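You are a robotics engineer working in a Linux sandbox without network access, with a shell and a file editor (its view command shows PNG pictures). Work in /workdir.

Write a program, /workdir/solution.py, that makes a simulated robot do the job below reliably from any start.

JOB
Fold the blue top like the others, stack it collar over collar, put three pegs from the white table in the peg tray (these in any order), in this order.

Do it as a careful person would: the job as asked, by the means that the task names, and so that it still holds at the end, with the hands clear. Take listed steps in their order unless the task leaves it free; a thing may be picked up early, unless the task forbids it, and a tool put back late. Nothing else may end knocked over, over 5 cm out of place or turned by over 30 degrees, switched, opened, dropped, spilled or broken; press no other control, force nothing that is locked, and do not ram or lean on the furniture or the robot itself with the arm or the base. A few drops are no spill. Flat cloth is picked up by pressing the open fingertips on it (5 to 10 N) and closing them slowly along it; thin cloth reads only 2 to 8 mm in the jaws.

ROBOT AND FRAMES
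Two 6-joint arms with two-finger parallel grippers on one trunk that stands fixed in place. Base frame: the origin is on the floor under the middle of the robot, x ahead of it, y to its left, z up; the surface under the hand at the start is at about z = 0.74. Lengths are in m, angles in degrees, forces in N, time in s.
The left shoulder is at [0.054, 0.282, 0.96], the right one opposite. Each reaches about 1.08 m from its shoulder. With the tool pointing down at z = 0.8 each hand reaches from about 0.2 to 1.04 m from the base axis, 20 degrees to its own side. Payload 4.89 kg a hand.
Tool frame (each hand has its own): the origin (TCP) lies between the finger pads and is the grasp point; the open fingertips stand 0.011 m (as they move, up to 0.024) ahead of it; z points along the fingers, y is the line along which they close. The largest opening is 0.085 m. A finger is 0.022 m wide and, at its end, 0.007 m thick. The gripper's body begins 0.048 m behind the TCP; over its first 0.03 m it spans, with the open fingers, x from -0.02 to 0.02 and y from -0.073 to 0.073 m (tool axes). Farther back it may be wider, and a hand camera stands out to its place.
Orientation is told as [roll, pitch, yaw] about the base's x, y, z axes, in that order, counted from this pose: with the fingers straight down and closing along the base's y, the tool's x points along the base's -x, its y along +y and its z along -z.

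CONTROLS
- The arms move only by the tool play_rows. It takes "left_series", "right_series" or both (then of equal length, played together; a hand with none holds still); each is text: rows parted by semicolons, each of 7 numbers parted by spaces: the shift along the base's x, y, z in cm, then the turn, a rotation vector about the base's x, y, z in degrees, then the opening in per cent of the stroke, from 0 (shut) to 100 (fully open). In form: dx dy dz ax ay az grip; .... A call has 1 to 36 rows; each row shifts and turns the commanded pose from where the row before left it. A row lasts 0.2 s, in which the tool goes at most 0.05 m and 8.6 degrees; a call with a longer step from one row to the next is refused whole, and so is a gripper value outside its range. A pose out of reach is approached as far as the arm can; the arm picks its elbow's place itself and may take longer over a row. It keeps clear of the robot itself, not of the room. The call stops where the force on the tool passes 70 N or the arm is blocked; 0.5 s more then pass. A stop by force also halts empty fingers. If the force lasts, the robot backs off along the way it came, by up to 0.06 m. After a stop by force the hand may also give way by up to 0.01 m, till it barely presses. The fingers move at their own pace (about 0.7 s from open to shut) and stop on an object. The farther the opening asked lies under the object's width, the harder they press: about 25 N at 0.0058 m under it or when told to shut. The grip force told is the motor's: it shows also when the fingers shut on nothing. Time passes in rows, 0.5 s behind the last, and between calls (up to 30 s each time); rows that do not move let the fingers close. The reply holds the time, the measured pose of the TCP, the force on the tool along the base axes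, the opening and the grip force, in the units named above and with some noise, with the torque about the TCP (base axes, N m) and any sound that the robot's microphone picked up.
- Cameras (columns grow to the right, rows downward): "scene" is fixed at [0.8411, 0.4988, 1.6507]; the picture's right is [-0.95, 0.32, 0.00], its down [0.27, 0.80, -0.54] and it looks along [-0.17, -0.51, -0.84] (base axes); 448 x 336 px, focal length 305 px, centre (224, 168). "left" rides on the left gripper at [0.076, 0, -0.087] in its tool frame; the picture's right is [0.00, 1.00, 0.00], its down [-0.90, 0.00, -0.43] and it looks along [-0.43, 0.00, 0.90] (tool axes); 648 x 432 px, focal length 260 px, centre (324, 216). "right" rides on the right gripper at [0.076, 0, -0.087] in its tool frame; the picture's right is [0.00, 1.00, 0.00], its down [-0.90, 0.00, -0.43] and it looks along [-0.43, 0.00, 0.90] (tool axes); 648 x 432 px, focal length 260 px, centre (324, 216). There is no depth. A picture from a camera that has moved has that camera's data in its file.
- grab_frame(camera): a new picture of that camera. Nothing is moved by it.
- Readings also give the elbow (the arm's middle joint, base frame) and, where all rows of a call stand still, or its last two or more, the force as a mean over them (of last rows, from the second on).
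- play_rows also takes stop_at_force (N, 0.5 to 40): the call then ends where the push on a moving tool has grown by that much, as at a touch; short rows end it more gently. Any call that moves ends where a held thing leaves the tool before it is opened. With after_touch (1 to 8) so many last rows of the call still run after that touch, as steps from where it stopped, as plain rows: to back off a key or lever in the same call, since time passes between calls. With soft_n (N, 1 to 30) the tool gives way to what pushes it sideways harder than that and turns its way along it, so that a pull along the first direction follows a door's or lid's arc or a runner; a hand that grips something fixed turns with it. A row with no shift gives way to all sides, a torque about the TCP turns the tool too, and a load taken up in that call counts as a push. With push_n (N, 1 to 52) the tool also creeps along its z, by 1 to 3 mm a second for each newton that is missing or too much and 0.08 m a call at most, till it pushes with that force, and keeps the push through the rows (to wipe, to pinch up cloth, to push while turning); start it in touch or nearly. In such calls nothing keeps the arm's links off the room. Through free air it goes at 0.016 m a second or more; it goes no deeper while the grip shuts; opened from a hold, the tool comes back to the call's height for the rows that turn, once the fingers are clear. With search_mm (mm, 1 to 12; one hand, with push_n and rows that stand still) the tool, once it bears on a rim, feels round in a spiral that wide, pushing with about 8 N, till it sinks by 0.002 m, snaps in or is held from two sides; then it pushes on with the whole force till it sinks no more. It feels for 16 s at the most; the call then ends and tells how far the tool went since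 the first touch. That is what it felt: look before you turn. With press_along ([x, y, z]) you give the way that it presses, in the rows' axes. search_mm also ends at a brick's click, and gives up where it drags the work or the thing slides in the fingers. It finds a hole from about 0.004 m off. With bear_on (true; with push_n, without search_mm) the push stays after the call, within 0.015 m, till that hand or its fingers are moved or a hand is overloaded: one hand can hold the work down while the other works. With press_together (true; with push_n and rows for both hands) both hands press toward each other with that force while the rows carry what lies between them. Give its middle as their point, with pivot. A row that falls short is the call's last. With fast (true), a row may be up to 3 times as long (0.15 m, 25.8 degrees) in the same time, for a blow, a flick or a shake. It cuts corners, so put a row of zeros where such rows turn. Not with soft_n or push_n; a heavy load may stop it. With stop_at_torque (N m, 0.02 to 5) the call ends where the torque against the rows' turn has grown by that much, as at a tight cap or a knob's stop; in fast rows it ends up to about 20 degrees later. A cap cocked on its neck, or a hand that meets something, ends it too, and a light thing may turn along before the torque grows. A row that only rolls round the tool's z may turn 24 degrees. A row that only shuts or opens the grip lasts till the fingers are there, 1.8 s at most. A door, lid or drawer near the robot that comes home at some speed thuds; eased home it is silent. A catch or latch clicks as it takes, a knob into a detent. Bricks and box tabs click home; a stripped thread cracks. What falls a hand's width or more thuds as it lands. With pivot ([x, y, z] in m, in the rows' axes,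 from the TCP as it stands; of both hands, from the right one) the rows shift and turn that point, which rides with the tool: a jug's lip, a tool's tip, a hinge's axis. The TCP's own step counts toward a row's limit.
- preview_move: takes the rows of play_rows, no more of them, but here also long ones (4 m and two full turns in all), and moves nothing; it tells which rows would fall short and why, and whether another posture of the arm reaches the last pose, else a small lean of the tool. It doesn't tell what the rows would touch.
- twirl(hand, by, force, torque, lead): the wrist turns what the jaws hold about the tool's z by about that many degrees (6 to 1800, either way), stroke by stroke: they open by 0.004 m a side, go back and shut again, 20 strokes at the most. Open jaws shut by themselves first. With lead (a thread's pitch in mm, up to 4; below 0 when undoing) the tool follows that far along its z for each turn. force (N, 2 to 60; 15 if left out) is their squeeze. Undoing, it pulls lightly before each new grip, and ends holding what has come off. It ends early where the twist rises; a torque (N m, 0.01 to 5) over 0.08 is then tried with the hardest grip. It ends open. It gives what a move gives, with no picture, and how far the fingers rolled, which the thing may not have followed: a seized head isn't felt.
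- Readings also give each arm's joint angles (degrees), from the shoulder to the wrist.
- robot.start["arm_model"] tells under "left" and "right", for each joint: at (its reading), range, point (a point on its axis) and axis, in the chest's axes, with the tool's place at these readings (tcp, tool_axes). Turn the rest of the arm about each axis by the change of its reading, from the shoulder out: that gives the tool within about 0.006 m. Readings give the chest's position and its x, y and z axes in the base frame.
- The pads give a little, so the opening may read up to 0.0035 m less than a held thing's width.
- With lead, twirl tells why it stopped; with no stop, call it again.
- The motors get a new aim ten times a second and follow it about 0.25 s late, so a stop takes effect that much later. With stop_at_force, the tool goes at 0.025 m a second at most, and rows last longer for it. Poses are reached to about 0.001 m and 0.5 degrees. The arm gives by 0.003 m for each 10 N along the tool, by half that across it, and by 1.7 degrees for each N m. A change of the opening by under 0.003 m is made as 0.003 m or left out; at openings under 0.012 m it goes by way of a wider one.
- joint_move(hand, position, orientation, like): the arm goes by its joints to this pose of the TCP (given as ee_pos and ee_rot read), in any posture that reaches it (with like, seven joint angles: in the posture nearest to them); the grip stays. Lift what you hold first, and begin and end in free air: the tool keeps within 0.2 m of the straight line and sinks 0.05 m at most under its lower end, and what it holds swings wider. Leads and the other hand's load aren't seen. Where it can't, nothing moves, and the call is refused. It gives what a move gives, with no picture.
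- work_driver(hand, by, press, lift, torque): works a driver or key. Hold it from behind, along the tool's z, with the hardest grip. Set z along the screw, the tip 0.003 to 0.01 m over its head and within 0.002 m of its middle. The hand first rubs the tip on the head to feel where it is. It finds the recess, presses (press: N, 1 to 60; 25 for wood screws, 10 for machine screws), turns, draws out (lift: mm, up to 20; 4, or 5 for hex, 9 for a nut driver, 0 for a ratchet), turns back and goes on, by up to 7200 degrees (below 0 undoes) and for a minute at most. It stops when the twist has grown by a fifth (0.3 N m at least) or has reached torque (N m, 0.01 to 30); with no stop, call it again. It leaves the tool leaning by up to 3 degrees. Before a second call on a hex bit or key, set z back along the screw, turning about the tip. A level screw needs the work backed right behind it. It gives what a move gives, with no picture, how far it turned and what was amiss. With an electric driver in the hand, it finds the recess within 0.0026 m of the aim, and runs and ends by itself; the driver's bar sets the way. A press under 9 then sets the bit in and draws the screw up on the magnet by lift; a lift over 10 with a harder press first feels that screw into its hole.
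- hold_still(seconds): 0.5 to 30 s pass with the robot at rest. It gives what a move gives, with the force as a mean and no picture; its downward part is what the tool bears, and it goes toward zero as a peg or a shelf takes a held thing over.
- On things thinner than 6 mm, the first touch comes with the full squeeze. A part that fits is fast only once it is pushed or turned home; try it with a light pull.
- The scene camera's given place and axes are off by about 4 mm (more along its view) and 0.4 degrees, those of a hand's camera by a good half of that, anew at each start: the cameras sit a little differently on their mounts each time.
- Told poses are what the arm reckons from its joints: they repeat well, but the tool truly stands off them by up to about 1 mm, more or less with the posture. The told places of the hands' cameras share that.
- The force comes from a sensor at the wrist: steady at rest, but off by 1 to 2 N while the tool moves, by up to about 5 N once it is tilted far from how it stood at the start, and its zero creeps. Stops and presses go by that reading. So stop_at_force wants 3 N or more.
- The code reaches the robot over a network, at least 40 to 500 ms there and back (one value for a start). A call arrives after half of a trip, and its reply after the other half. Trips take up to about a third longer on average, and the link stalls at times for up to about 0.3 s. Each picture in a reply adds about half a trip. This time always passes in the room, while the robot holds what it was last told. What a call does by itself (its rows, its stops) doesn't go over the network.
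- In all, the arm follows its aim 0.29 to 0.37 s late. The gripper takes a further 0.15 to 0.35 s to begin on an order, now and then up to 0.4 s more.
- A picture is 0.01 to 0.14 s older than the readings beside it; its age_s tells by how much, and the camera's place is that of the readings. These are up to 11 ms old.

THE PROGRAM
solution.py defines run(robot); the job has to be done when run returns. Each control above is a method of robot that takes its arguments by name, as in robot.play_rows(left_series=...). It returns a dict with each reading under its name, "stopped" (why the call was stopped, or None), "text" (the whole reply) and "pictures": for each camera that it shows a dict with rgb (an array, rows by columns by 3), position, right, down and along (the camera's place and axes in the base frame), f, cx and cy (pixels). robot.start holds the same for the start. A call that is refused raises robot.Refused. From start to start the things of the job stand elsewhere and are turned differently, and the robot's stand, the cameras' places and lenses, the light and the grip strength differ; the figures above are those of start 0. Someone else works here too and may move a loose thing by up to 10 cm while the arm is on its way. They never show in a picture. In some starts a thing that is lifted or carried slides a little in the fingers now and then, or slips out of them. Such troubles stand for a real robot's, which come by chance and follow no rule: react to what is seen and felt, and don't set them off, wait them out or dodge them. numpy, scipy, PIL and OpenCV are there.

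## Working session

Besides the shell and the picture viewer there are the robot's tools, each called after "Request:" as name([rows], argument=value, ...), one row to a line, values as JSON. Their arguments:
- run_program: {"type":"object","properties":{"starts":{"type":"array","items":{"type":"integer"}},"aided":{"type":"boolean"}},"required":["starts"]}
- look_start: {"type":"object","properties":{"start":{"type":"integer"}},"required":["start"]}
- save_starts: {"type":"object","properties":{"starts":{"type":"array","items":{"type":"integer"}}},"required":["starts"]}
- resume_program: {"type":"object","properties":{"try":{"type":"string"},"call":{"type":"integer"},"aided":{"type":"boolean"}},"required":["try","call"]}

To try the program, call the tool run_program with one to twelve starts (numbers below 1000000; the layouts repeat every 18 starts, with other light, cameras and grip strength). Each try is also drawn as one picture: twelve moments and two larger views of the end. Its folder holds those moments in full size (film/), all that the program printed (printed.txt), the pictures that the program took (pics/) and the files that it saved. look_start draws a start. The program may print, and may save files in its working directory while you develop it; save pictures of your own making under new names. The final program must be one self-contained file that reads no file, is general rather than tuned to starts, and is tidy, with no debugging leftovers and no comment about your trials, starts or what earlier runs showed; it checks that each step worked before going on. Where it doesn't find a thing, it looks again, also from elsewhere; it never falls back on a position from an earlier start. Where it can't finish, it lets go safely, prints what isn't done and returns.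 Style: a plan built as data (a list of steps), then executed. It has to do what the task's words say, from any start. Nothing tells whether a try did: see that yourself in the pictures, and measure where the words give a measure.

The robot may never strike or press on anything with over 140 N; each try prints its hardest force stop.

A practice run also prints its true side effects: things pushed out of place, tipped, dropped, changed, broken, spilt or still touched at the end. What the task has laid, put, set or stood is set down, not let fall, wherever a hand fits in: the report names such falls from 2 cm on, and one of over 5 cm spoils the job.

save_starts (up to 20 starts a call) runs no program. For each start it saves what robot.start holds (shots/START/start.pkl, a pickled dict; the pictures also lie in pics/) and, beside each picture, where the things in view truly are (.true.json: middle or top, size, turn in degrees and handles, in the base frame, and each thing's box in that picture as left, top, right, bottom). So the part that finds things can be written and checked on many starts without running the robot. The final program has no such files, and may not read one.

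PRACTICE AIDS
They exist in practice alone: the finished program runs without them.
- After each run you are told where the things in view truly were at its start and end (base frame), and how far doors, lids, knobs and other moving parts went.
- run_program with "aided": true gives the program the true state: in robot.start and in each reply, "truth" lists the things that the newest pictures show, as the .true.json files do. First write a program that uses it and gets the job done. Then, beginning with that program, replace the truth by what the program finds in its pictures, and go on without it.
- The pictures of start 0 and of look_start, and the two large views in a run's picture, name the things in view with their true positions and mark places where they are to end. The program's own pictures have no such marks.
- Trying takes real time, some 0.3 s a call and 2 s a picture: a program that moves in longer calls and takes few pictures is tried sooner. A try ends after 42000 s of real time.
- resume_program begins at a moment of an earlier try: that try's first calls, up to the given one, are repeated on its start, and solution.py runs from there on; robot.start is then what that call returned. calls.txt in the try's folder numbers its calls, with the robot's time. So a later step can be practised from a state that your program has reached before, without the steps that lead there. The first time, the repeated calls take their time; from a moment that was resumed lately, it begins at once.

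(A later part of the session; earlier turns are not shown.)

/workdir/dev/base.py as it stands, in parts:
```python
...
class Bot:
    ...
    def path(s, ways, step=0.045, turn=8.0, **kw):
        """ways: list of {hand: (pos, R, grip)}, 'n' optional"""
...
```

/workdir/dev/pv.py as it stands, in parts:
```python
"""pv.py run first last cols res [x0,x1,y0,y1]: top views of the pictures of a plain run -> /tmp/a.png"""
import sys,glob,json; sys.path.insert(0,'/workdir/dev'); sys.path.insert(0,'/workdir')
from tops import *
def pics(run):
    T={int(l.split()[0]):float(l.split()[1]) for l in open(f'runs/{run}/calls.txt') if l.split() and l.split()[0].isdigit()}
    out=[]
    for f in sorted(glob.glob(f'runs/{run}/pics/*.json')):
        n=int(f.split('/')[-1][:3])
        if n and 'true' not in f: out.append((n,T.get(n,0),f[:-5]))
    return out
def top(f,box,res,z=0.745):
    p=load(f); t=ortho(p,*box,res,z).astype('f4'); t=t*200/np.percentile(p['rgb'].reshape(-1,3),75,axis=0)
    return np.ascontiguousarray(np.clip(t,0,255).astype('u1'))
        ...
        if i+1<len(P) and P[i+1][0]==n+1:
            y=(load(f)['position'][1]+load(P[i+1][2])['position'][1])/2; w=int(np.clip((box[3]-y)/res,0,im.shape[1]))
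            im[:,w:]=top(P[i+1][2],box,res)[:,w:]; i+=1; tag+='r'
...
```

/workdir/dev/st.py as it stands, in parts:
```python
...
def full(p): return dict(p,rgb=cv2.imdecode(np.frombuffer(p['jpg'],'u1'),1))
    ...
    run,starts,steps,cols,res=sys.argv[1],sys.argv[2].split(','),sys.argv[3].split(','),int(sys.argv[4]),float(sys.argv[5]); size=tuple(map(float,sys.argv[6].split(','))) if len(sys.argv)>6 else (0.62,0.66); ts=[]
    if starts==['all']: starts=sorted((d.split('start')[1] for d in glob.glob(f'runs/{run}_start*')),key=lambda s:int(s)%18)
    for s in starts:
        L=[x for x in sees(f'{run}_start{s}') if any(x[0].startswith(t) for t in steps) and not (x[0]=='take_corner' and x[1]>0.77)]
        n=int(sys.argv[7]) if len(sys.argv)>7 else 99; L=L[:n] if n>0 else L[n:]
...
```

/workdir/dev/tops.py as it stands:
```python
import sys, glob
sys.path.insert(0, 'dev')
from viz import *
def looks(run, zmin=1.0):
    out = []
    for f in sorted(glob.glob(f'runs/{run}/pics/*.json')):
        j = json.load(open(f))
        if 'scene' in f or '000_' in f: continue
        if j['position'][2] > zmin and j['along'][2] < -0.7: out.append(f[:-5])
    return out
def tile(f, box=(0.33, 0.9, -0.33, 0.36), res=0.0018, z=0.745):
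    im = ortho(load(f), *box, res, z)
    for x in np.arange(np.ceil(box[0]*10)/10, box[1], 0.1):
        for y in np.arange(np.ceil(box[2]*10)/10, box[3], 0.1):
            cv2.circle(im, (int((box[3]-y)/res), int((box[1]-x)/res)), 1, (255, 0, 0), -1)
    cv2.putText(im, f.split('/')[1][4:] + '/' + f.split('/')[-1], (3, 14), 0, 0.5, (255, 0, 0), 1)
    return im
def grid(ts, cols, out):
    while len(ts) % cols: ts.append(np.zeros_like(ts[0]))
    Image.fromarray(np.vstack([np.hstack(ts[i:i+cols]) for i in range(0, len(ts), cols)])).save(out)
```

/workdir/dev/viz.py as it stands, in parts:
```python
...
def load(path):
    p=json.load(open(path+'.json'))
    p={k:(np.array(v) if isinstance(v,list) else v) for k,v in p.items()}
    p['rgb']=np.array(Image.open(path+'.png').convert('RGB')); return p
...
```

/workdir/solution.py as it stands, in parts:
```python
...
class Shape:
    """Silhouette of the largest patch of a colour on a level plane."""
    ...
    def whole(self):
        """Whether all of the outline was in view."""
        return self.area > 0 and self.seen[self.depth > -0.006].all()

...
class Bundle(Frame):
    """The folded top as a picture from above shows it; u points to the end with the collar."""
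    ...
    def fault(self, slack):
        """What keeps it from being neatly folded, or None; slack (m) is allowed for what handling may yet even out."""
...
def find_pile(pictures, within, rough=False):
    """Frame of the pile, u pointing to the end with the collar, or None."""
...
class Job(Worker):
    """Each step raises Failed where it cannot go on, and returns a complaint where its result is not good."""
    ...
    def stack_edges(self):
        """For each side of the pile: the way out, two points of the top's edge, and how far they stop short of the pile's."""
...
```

View /tmp/a1.png

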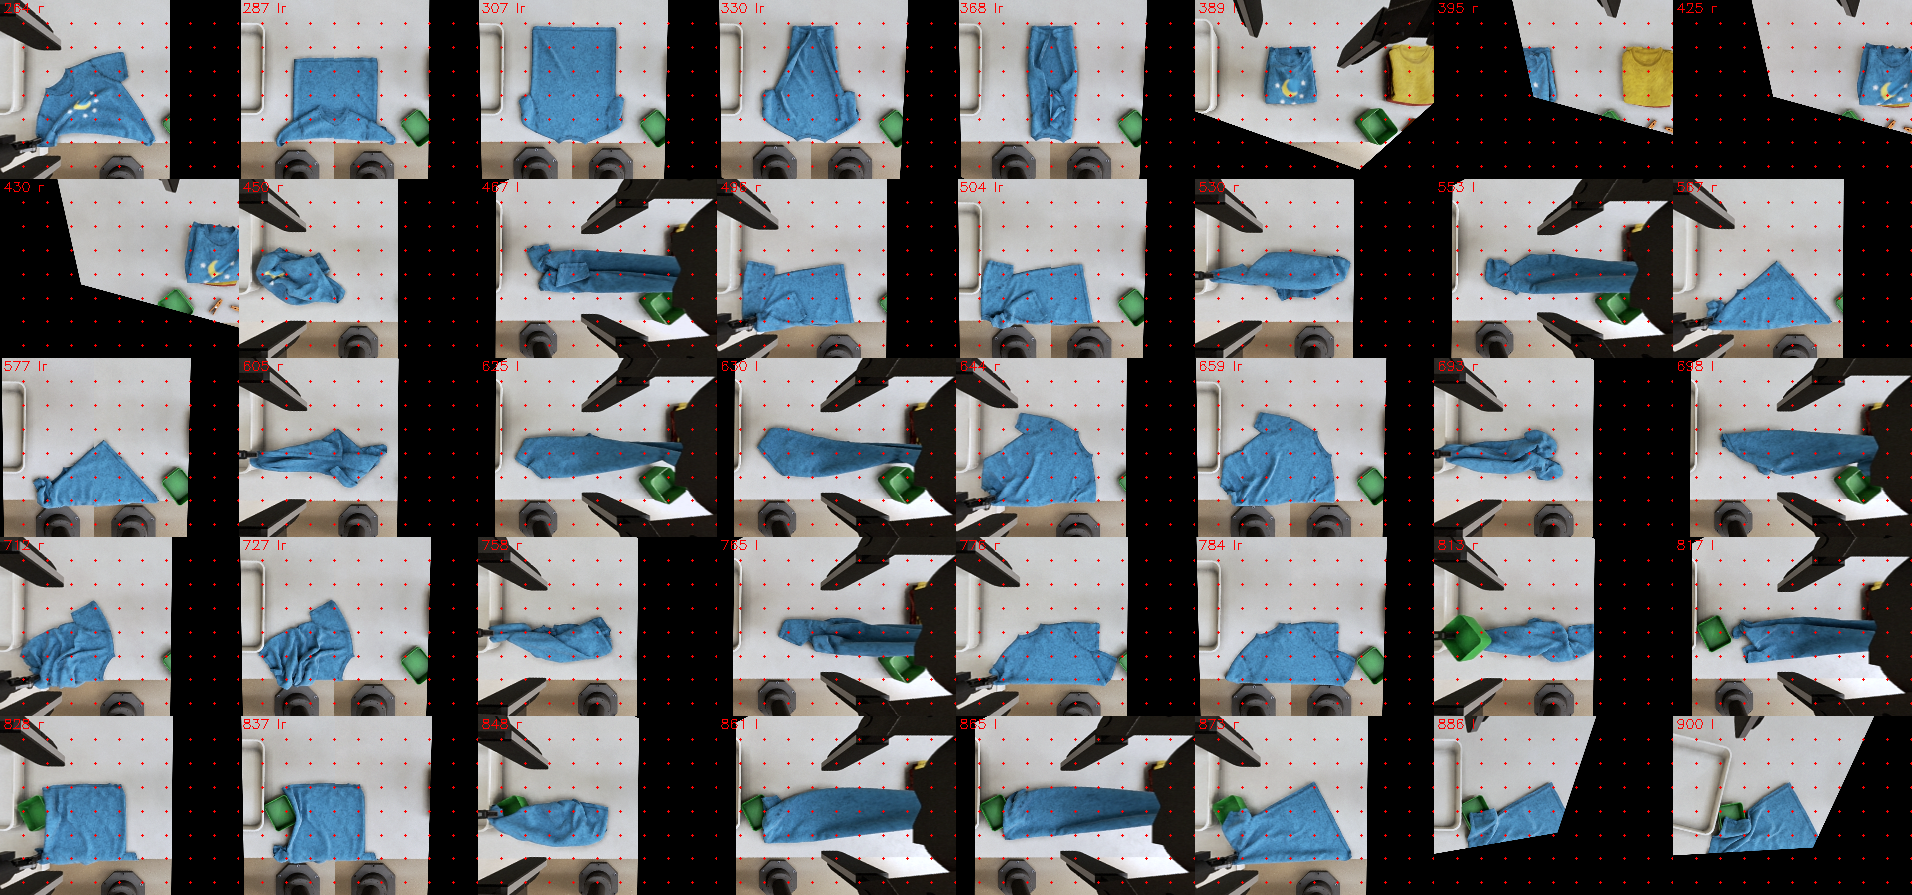

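View /tmp/a.png

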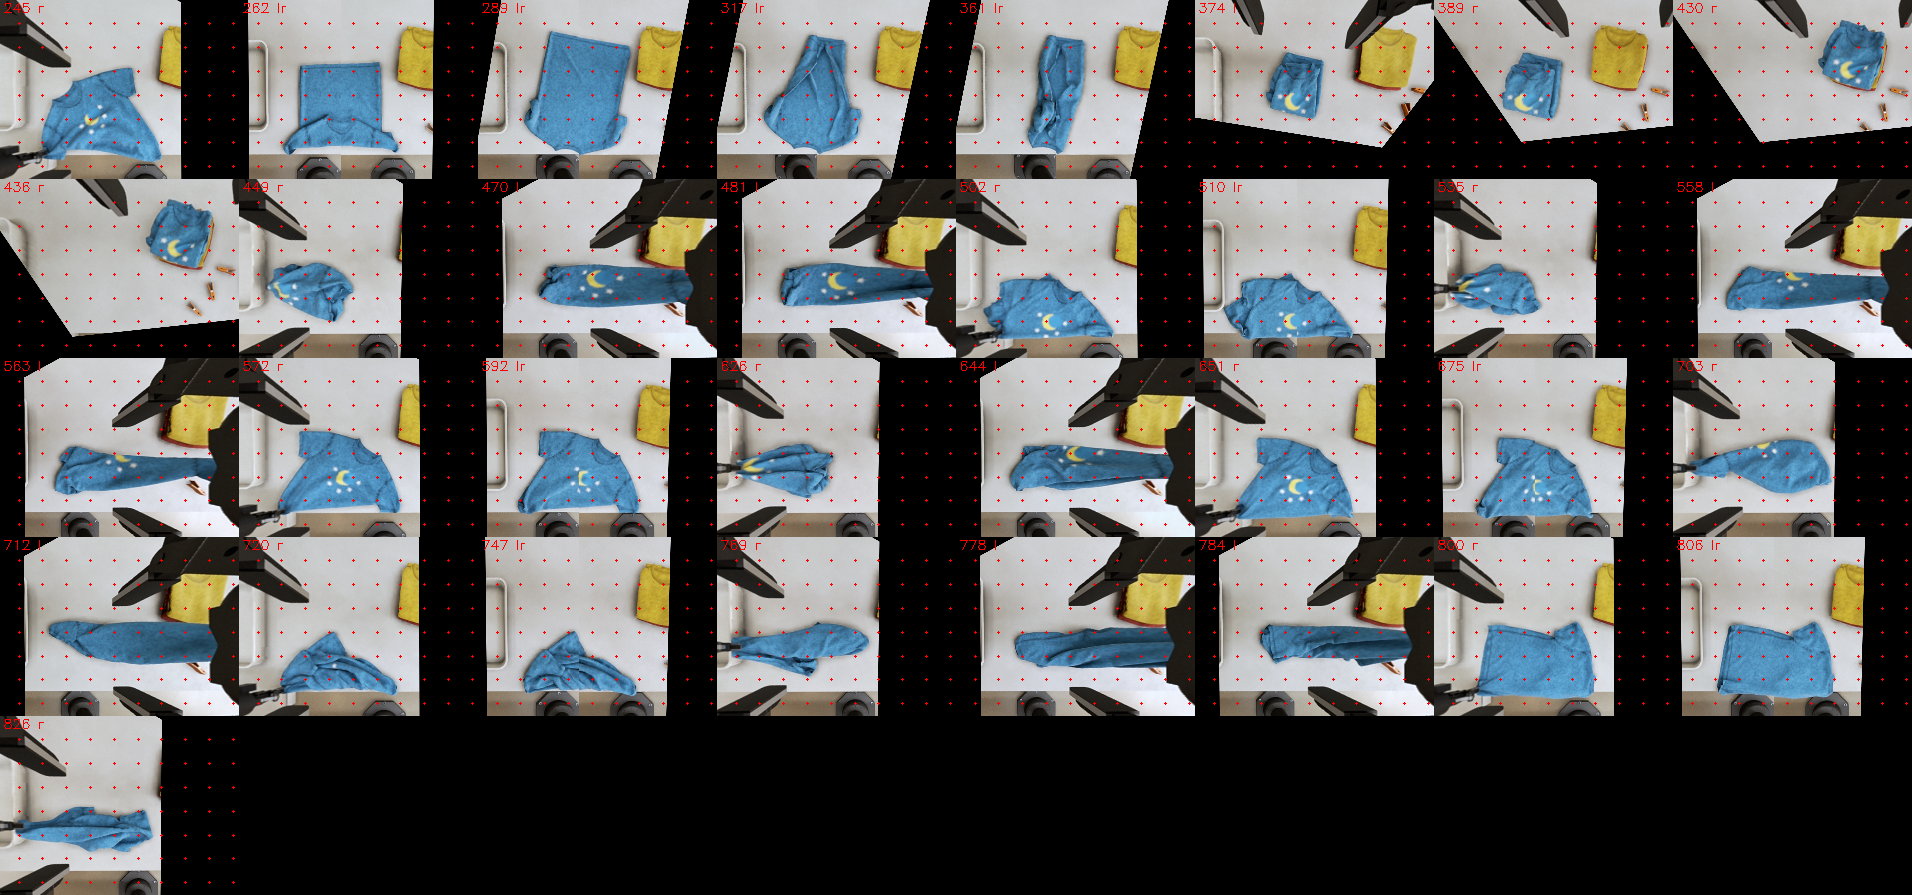

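```bash
cd /workdir; cat > dev/fin.py <<'EOF'
"""fin.py run [starts]: each look at the stack in plain runs, measured -> /tmp/a.png"""
import sys,glob,json; sys.path.insert(0,'/workdir/dev'); sys.path.insert(0,'/workdir')
from pv import *
import solution as S
run=sys.argv[1]; ts=[]; last='last' in sys.argv
starts=sys.argv[2].split(',') if len(sys.argv)>2 and sys.argv[2]!='all' else sorted(d.split('start')[1] for d in glob.glob(f'runs/{run}_start*'))
for s in starts:
    pile=None; found=[]
    P=pics(f'{run}_start{s}')
    for k,(n,t,f) in enumerate(P):
        p=load(f); p={k_:(np.array(v) if k_ in('position','right','down','along') else v) for k_,v in p.items()}
        if k<4 or not 1.17<p['position'][2]<1.21 or p['along'][2]>-0.85: continue
        if (k and P[k-1][0]==n-1) or (k+1<len(P) and P[k+1][0]==n+1): continue
        q=S.find_pile([p],True) if 'right' in f else None
        if q and S.Shape([p],S.yellow,0.775).area>0.04: pile=q; continue
        if pile is None: continue
        sh=S.Shape([p],S.blue,S.PILE_TOP+0.017)
        if sh.area<0.03 or sh.area>0.07 or not sh.whole() or np.linalg.norm(sh.points.mean(0)-pile.origin)>0.08: continue
        b=S.Bundle(p,sh,S.PILE_TOP+0.022,pile.u); J=S.Job.__new__(S.Job); J.pile,J.top,J.bundle=pile,sh,b
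        try: e=np.array([x[2] for x in J.stack_edges()])
        except Exception: e=np.full((4,2),np.nan)
        c=pile.origin; im=top(f,(c[0]-.17,c[0]+.17,c[1]-.17,c[1]+.17),0.34/300.01,0.798)[:300,:300].copy()
        txt=[f'{s} L{int(s)%18} #{n}','%.3f x %.3f r%.3f'%(*b.size,b.roughness),'c%.2f %.3f e %.3f/%.3f'%(b.collar_shows,b.collar[1],e.max(),e.min())]
        for i,x in enumerate(txt): cv2.putText(im,x,(3,12+(0,270,284)[i]),0,0.45,(200,0,0),1)
        found.append((im,txt,e,b))
    for im,txt,e,b in found[-1:] if last else found:
        ts.append(im); print(*txt,'stick %.3f fill %.2f turn %.0f'%(np.max(np.abs(b.rim)-b.size/2),b.shape.area/b.size.prod(),b.turn-pile.turn),b.fault(0) or '')
grid([cv2.resize(t,(300,300)) for t in ts],6 if not last else 4,'/tmp/a.png')
EOF
python3 dev/fin.py 020
```

```text
369 L9 #127 0.226 x 0.204 r0.024 c0.84 -0.008 e 0.015/-0.007 stick 0.008 fill 0.97 turn -3 
370 L10 #108 0.227 x 0.201 r0.027 c0.89 0.001 e 0.016/-0.013 stick 0.007 fill 0.95 turn -2 
371 L11 #156 0.220 x 0.204 r0.027 c0.96 -0.014 e 0.019/-0.019 stick 0.005 fill 0.96 turn -4 
372 L12 #118 0.224 x 0.192 r0.018 c0.88 0.019 e 0.015/-0.005 stick 0.006 fill 0.97 turn 2 
373 L13 #124 0.226 x 0.202 r0.035 c0.97 0.001 e 0.018/-0.006 stick 0.007 fill 0.97 turn 0 the folded top is rumpled
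373 L13 #186 0.212 x 0.203 r0.030 c0.99 -0.005 e 0.039/-0.027 stick 0.010 fill 0.96 turn 3 
373 L13 #193 0.226 x 0.197 r0.039 c0.78 0.001 e 0.020/-0.016 stick 0.005 fill 0.97 turn 1 the folded top is rumpled
373 L13 #263 0.222 x 0.214 r0.034 c0.86 0.001 e 0.006/-0.017 stick 0.005 fill 0.98 turn -0 
374 L14 #140 0.220 x 0.210 r0.021 c0.67 0.013 e 0.014/-0.015 stick 0.010 fill 0.95 turn -5 
375 L15 #109 0.218 x 0.196 r0.031 c0.78 0.013 e 0.025/-0.001 stick 0.008 fill 0.94 turn -0 
376 L16 #120 0.219 x 0.190 r0.017 c0.86 -0.026 e 0.019/-0.009 stick 0.006 fill 0.98 turn -1 the collar does not show in the middle
376 L16 #181 0.222 x 0.205 r0.014 c0.90 -0.020 e 0.013/-0.009 stick 0.006 fill 0.95 turn 1 
377 L17 #129 0.217 x 0.209 r0.028 c0.96 -0.005 e 0.015/-0.031 stick 0.007 fill 0.95 turn -10 
378 L0 #144 0.216 x 0.220 r0.029 c0.96 -0.020 e 0.017/-0.011 stick 0.010 fill 0.94 turn 4 the folded top measures 0.216 by 0.220 m
379 L1 #118 0.216 x 0.201 r0.026 c0.93 0.007 e 0.022/-0.006 stick 0.007 fill 0.97 turn -6 
380 L2 #113 0.220 x 0.194 r0.021 c0.89 0.010 e 0.013/-0.003 stick 0.005 fill 0.96 turn -0 
```

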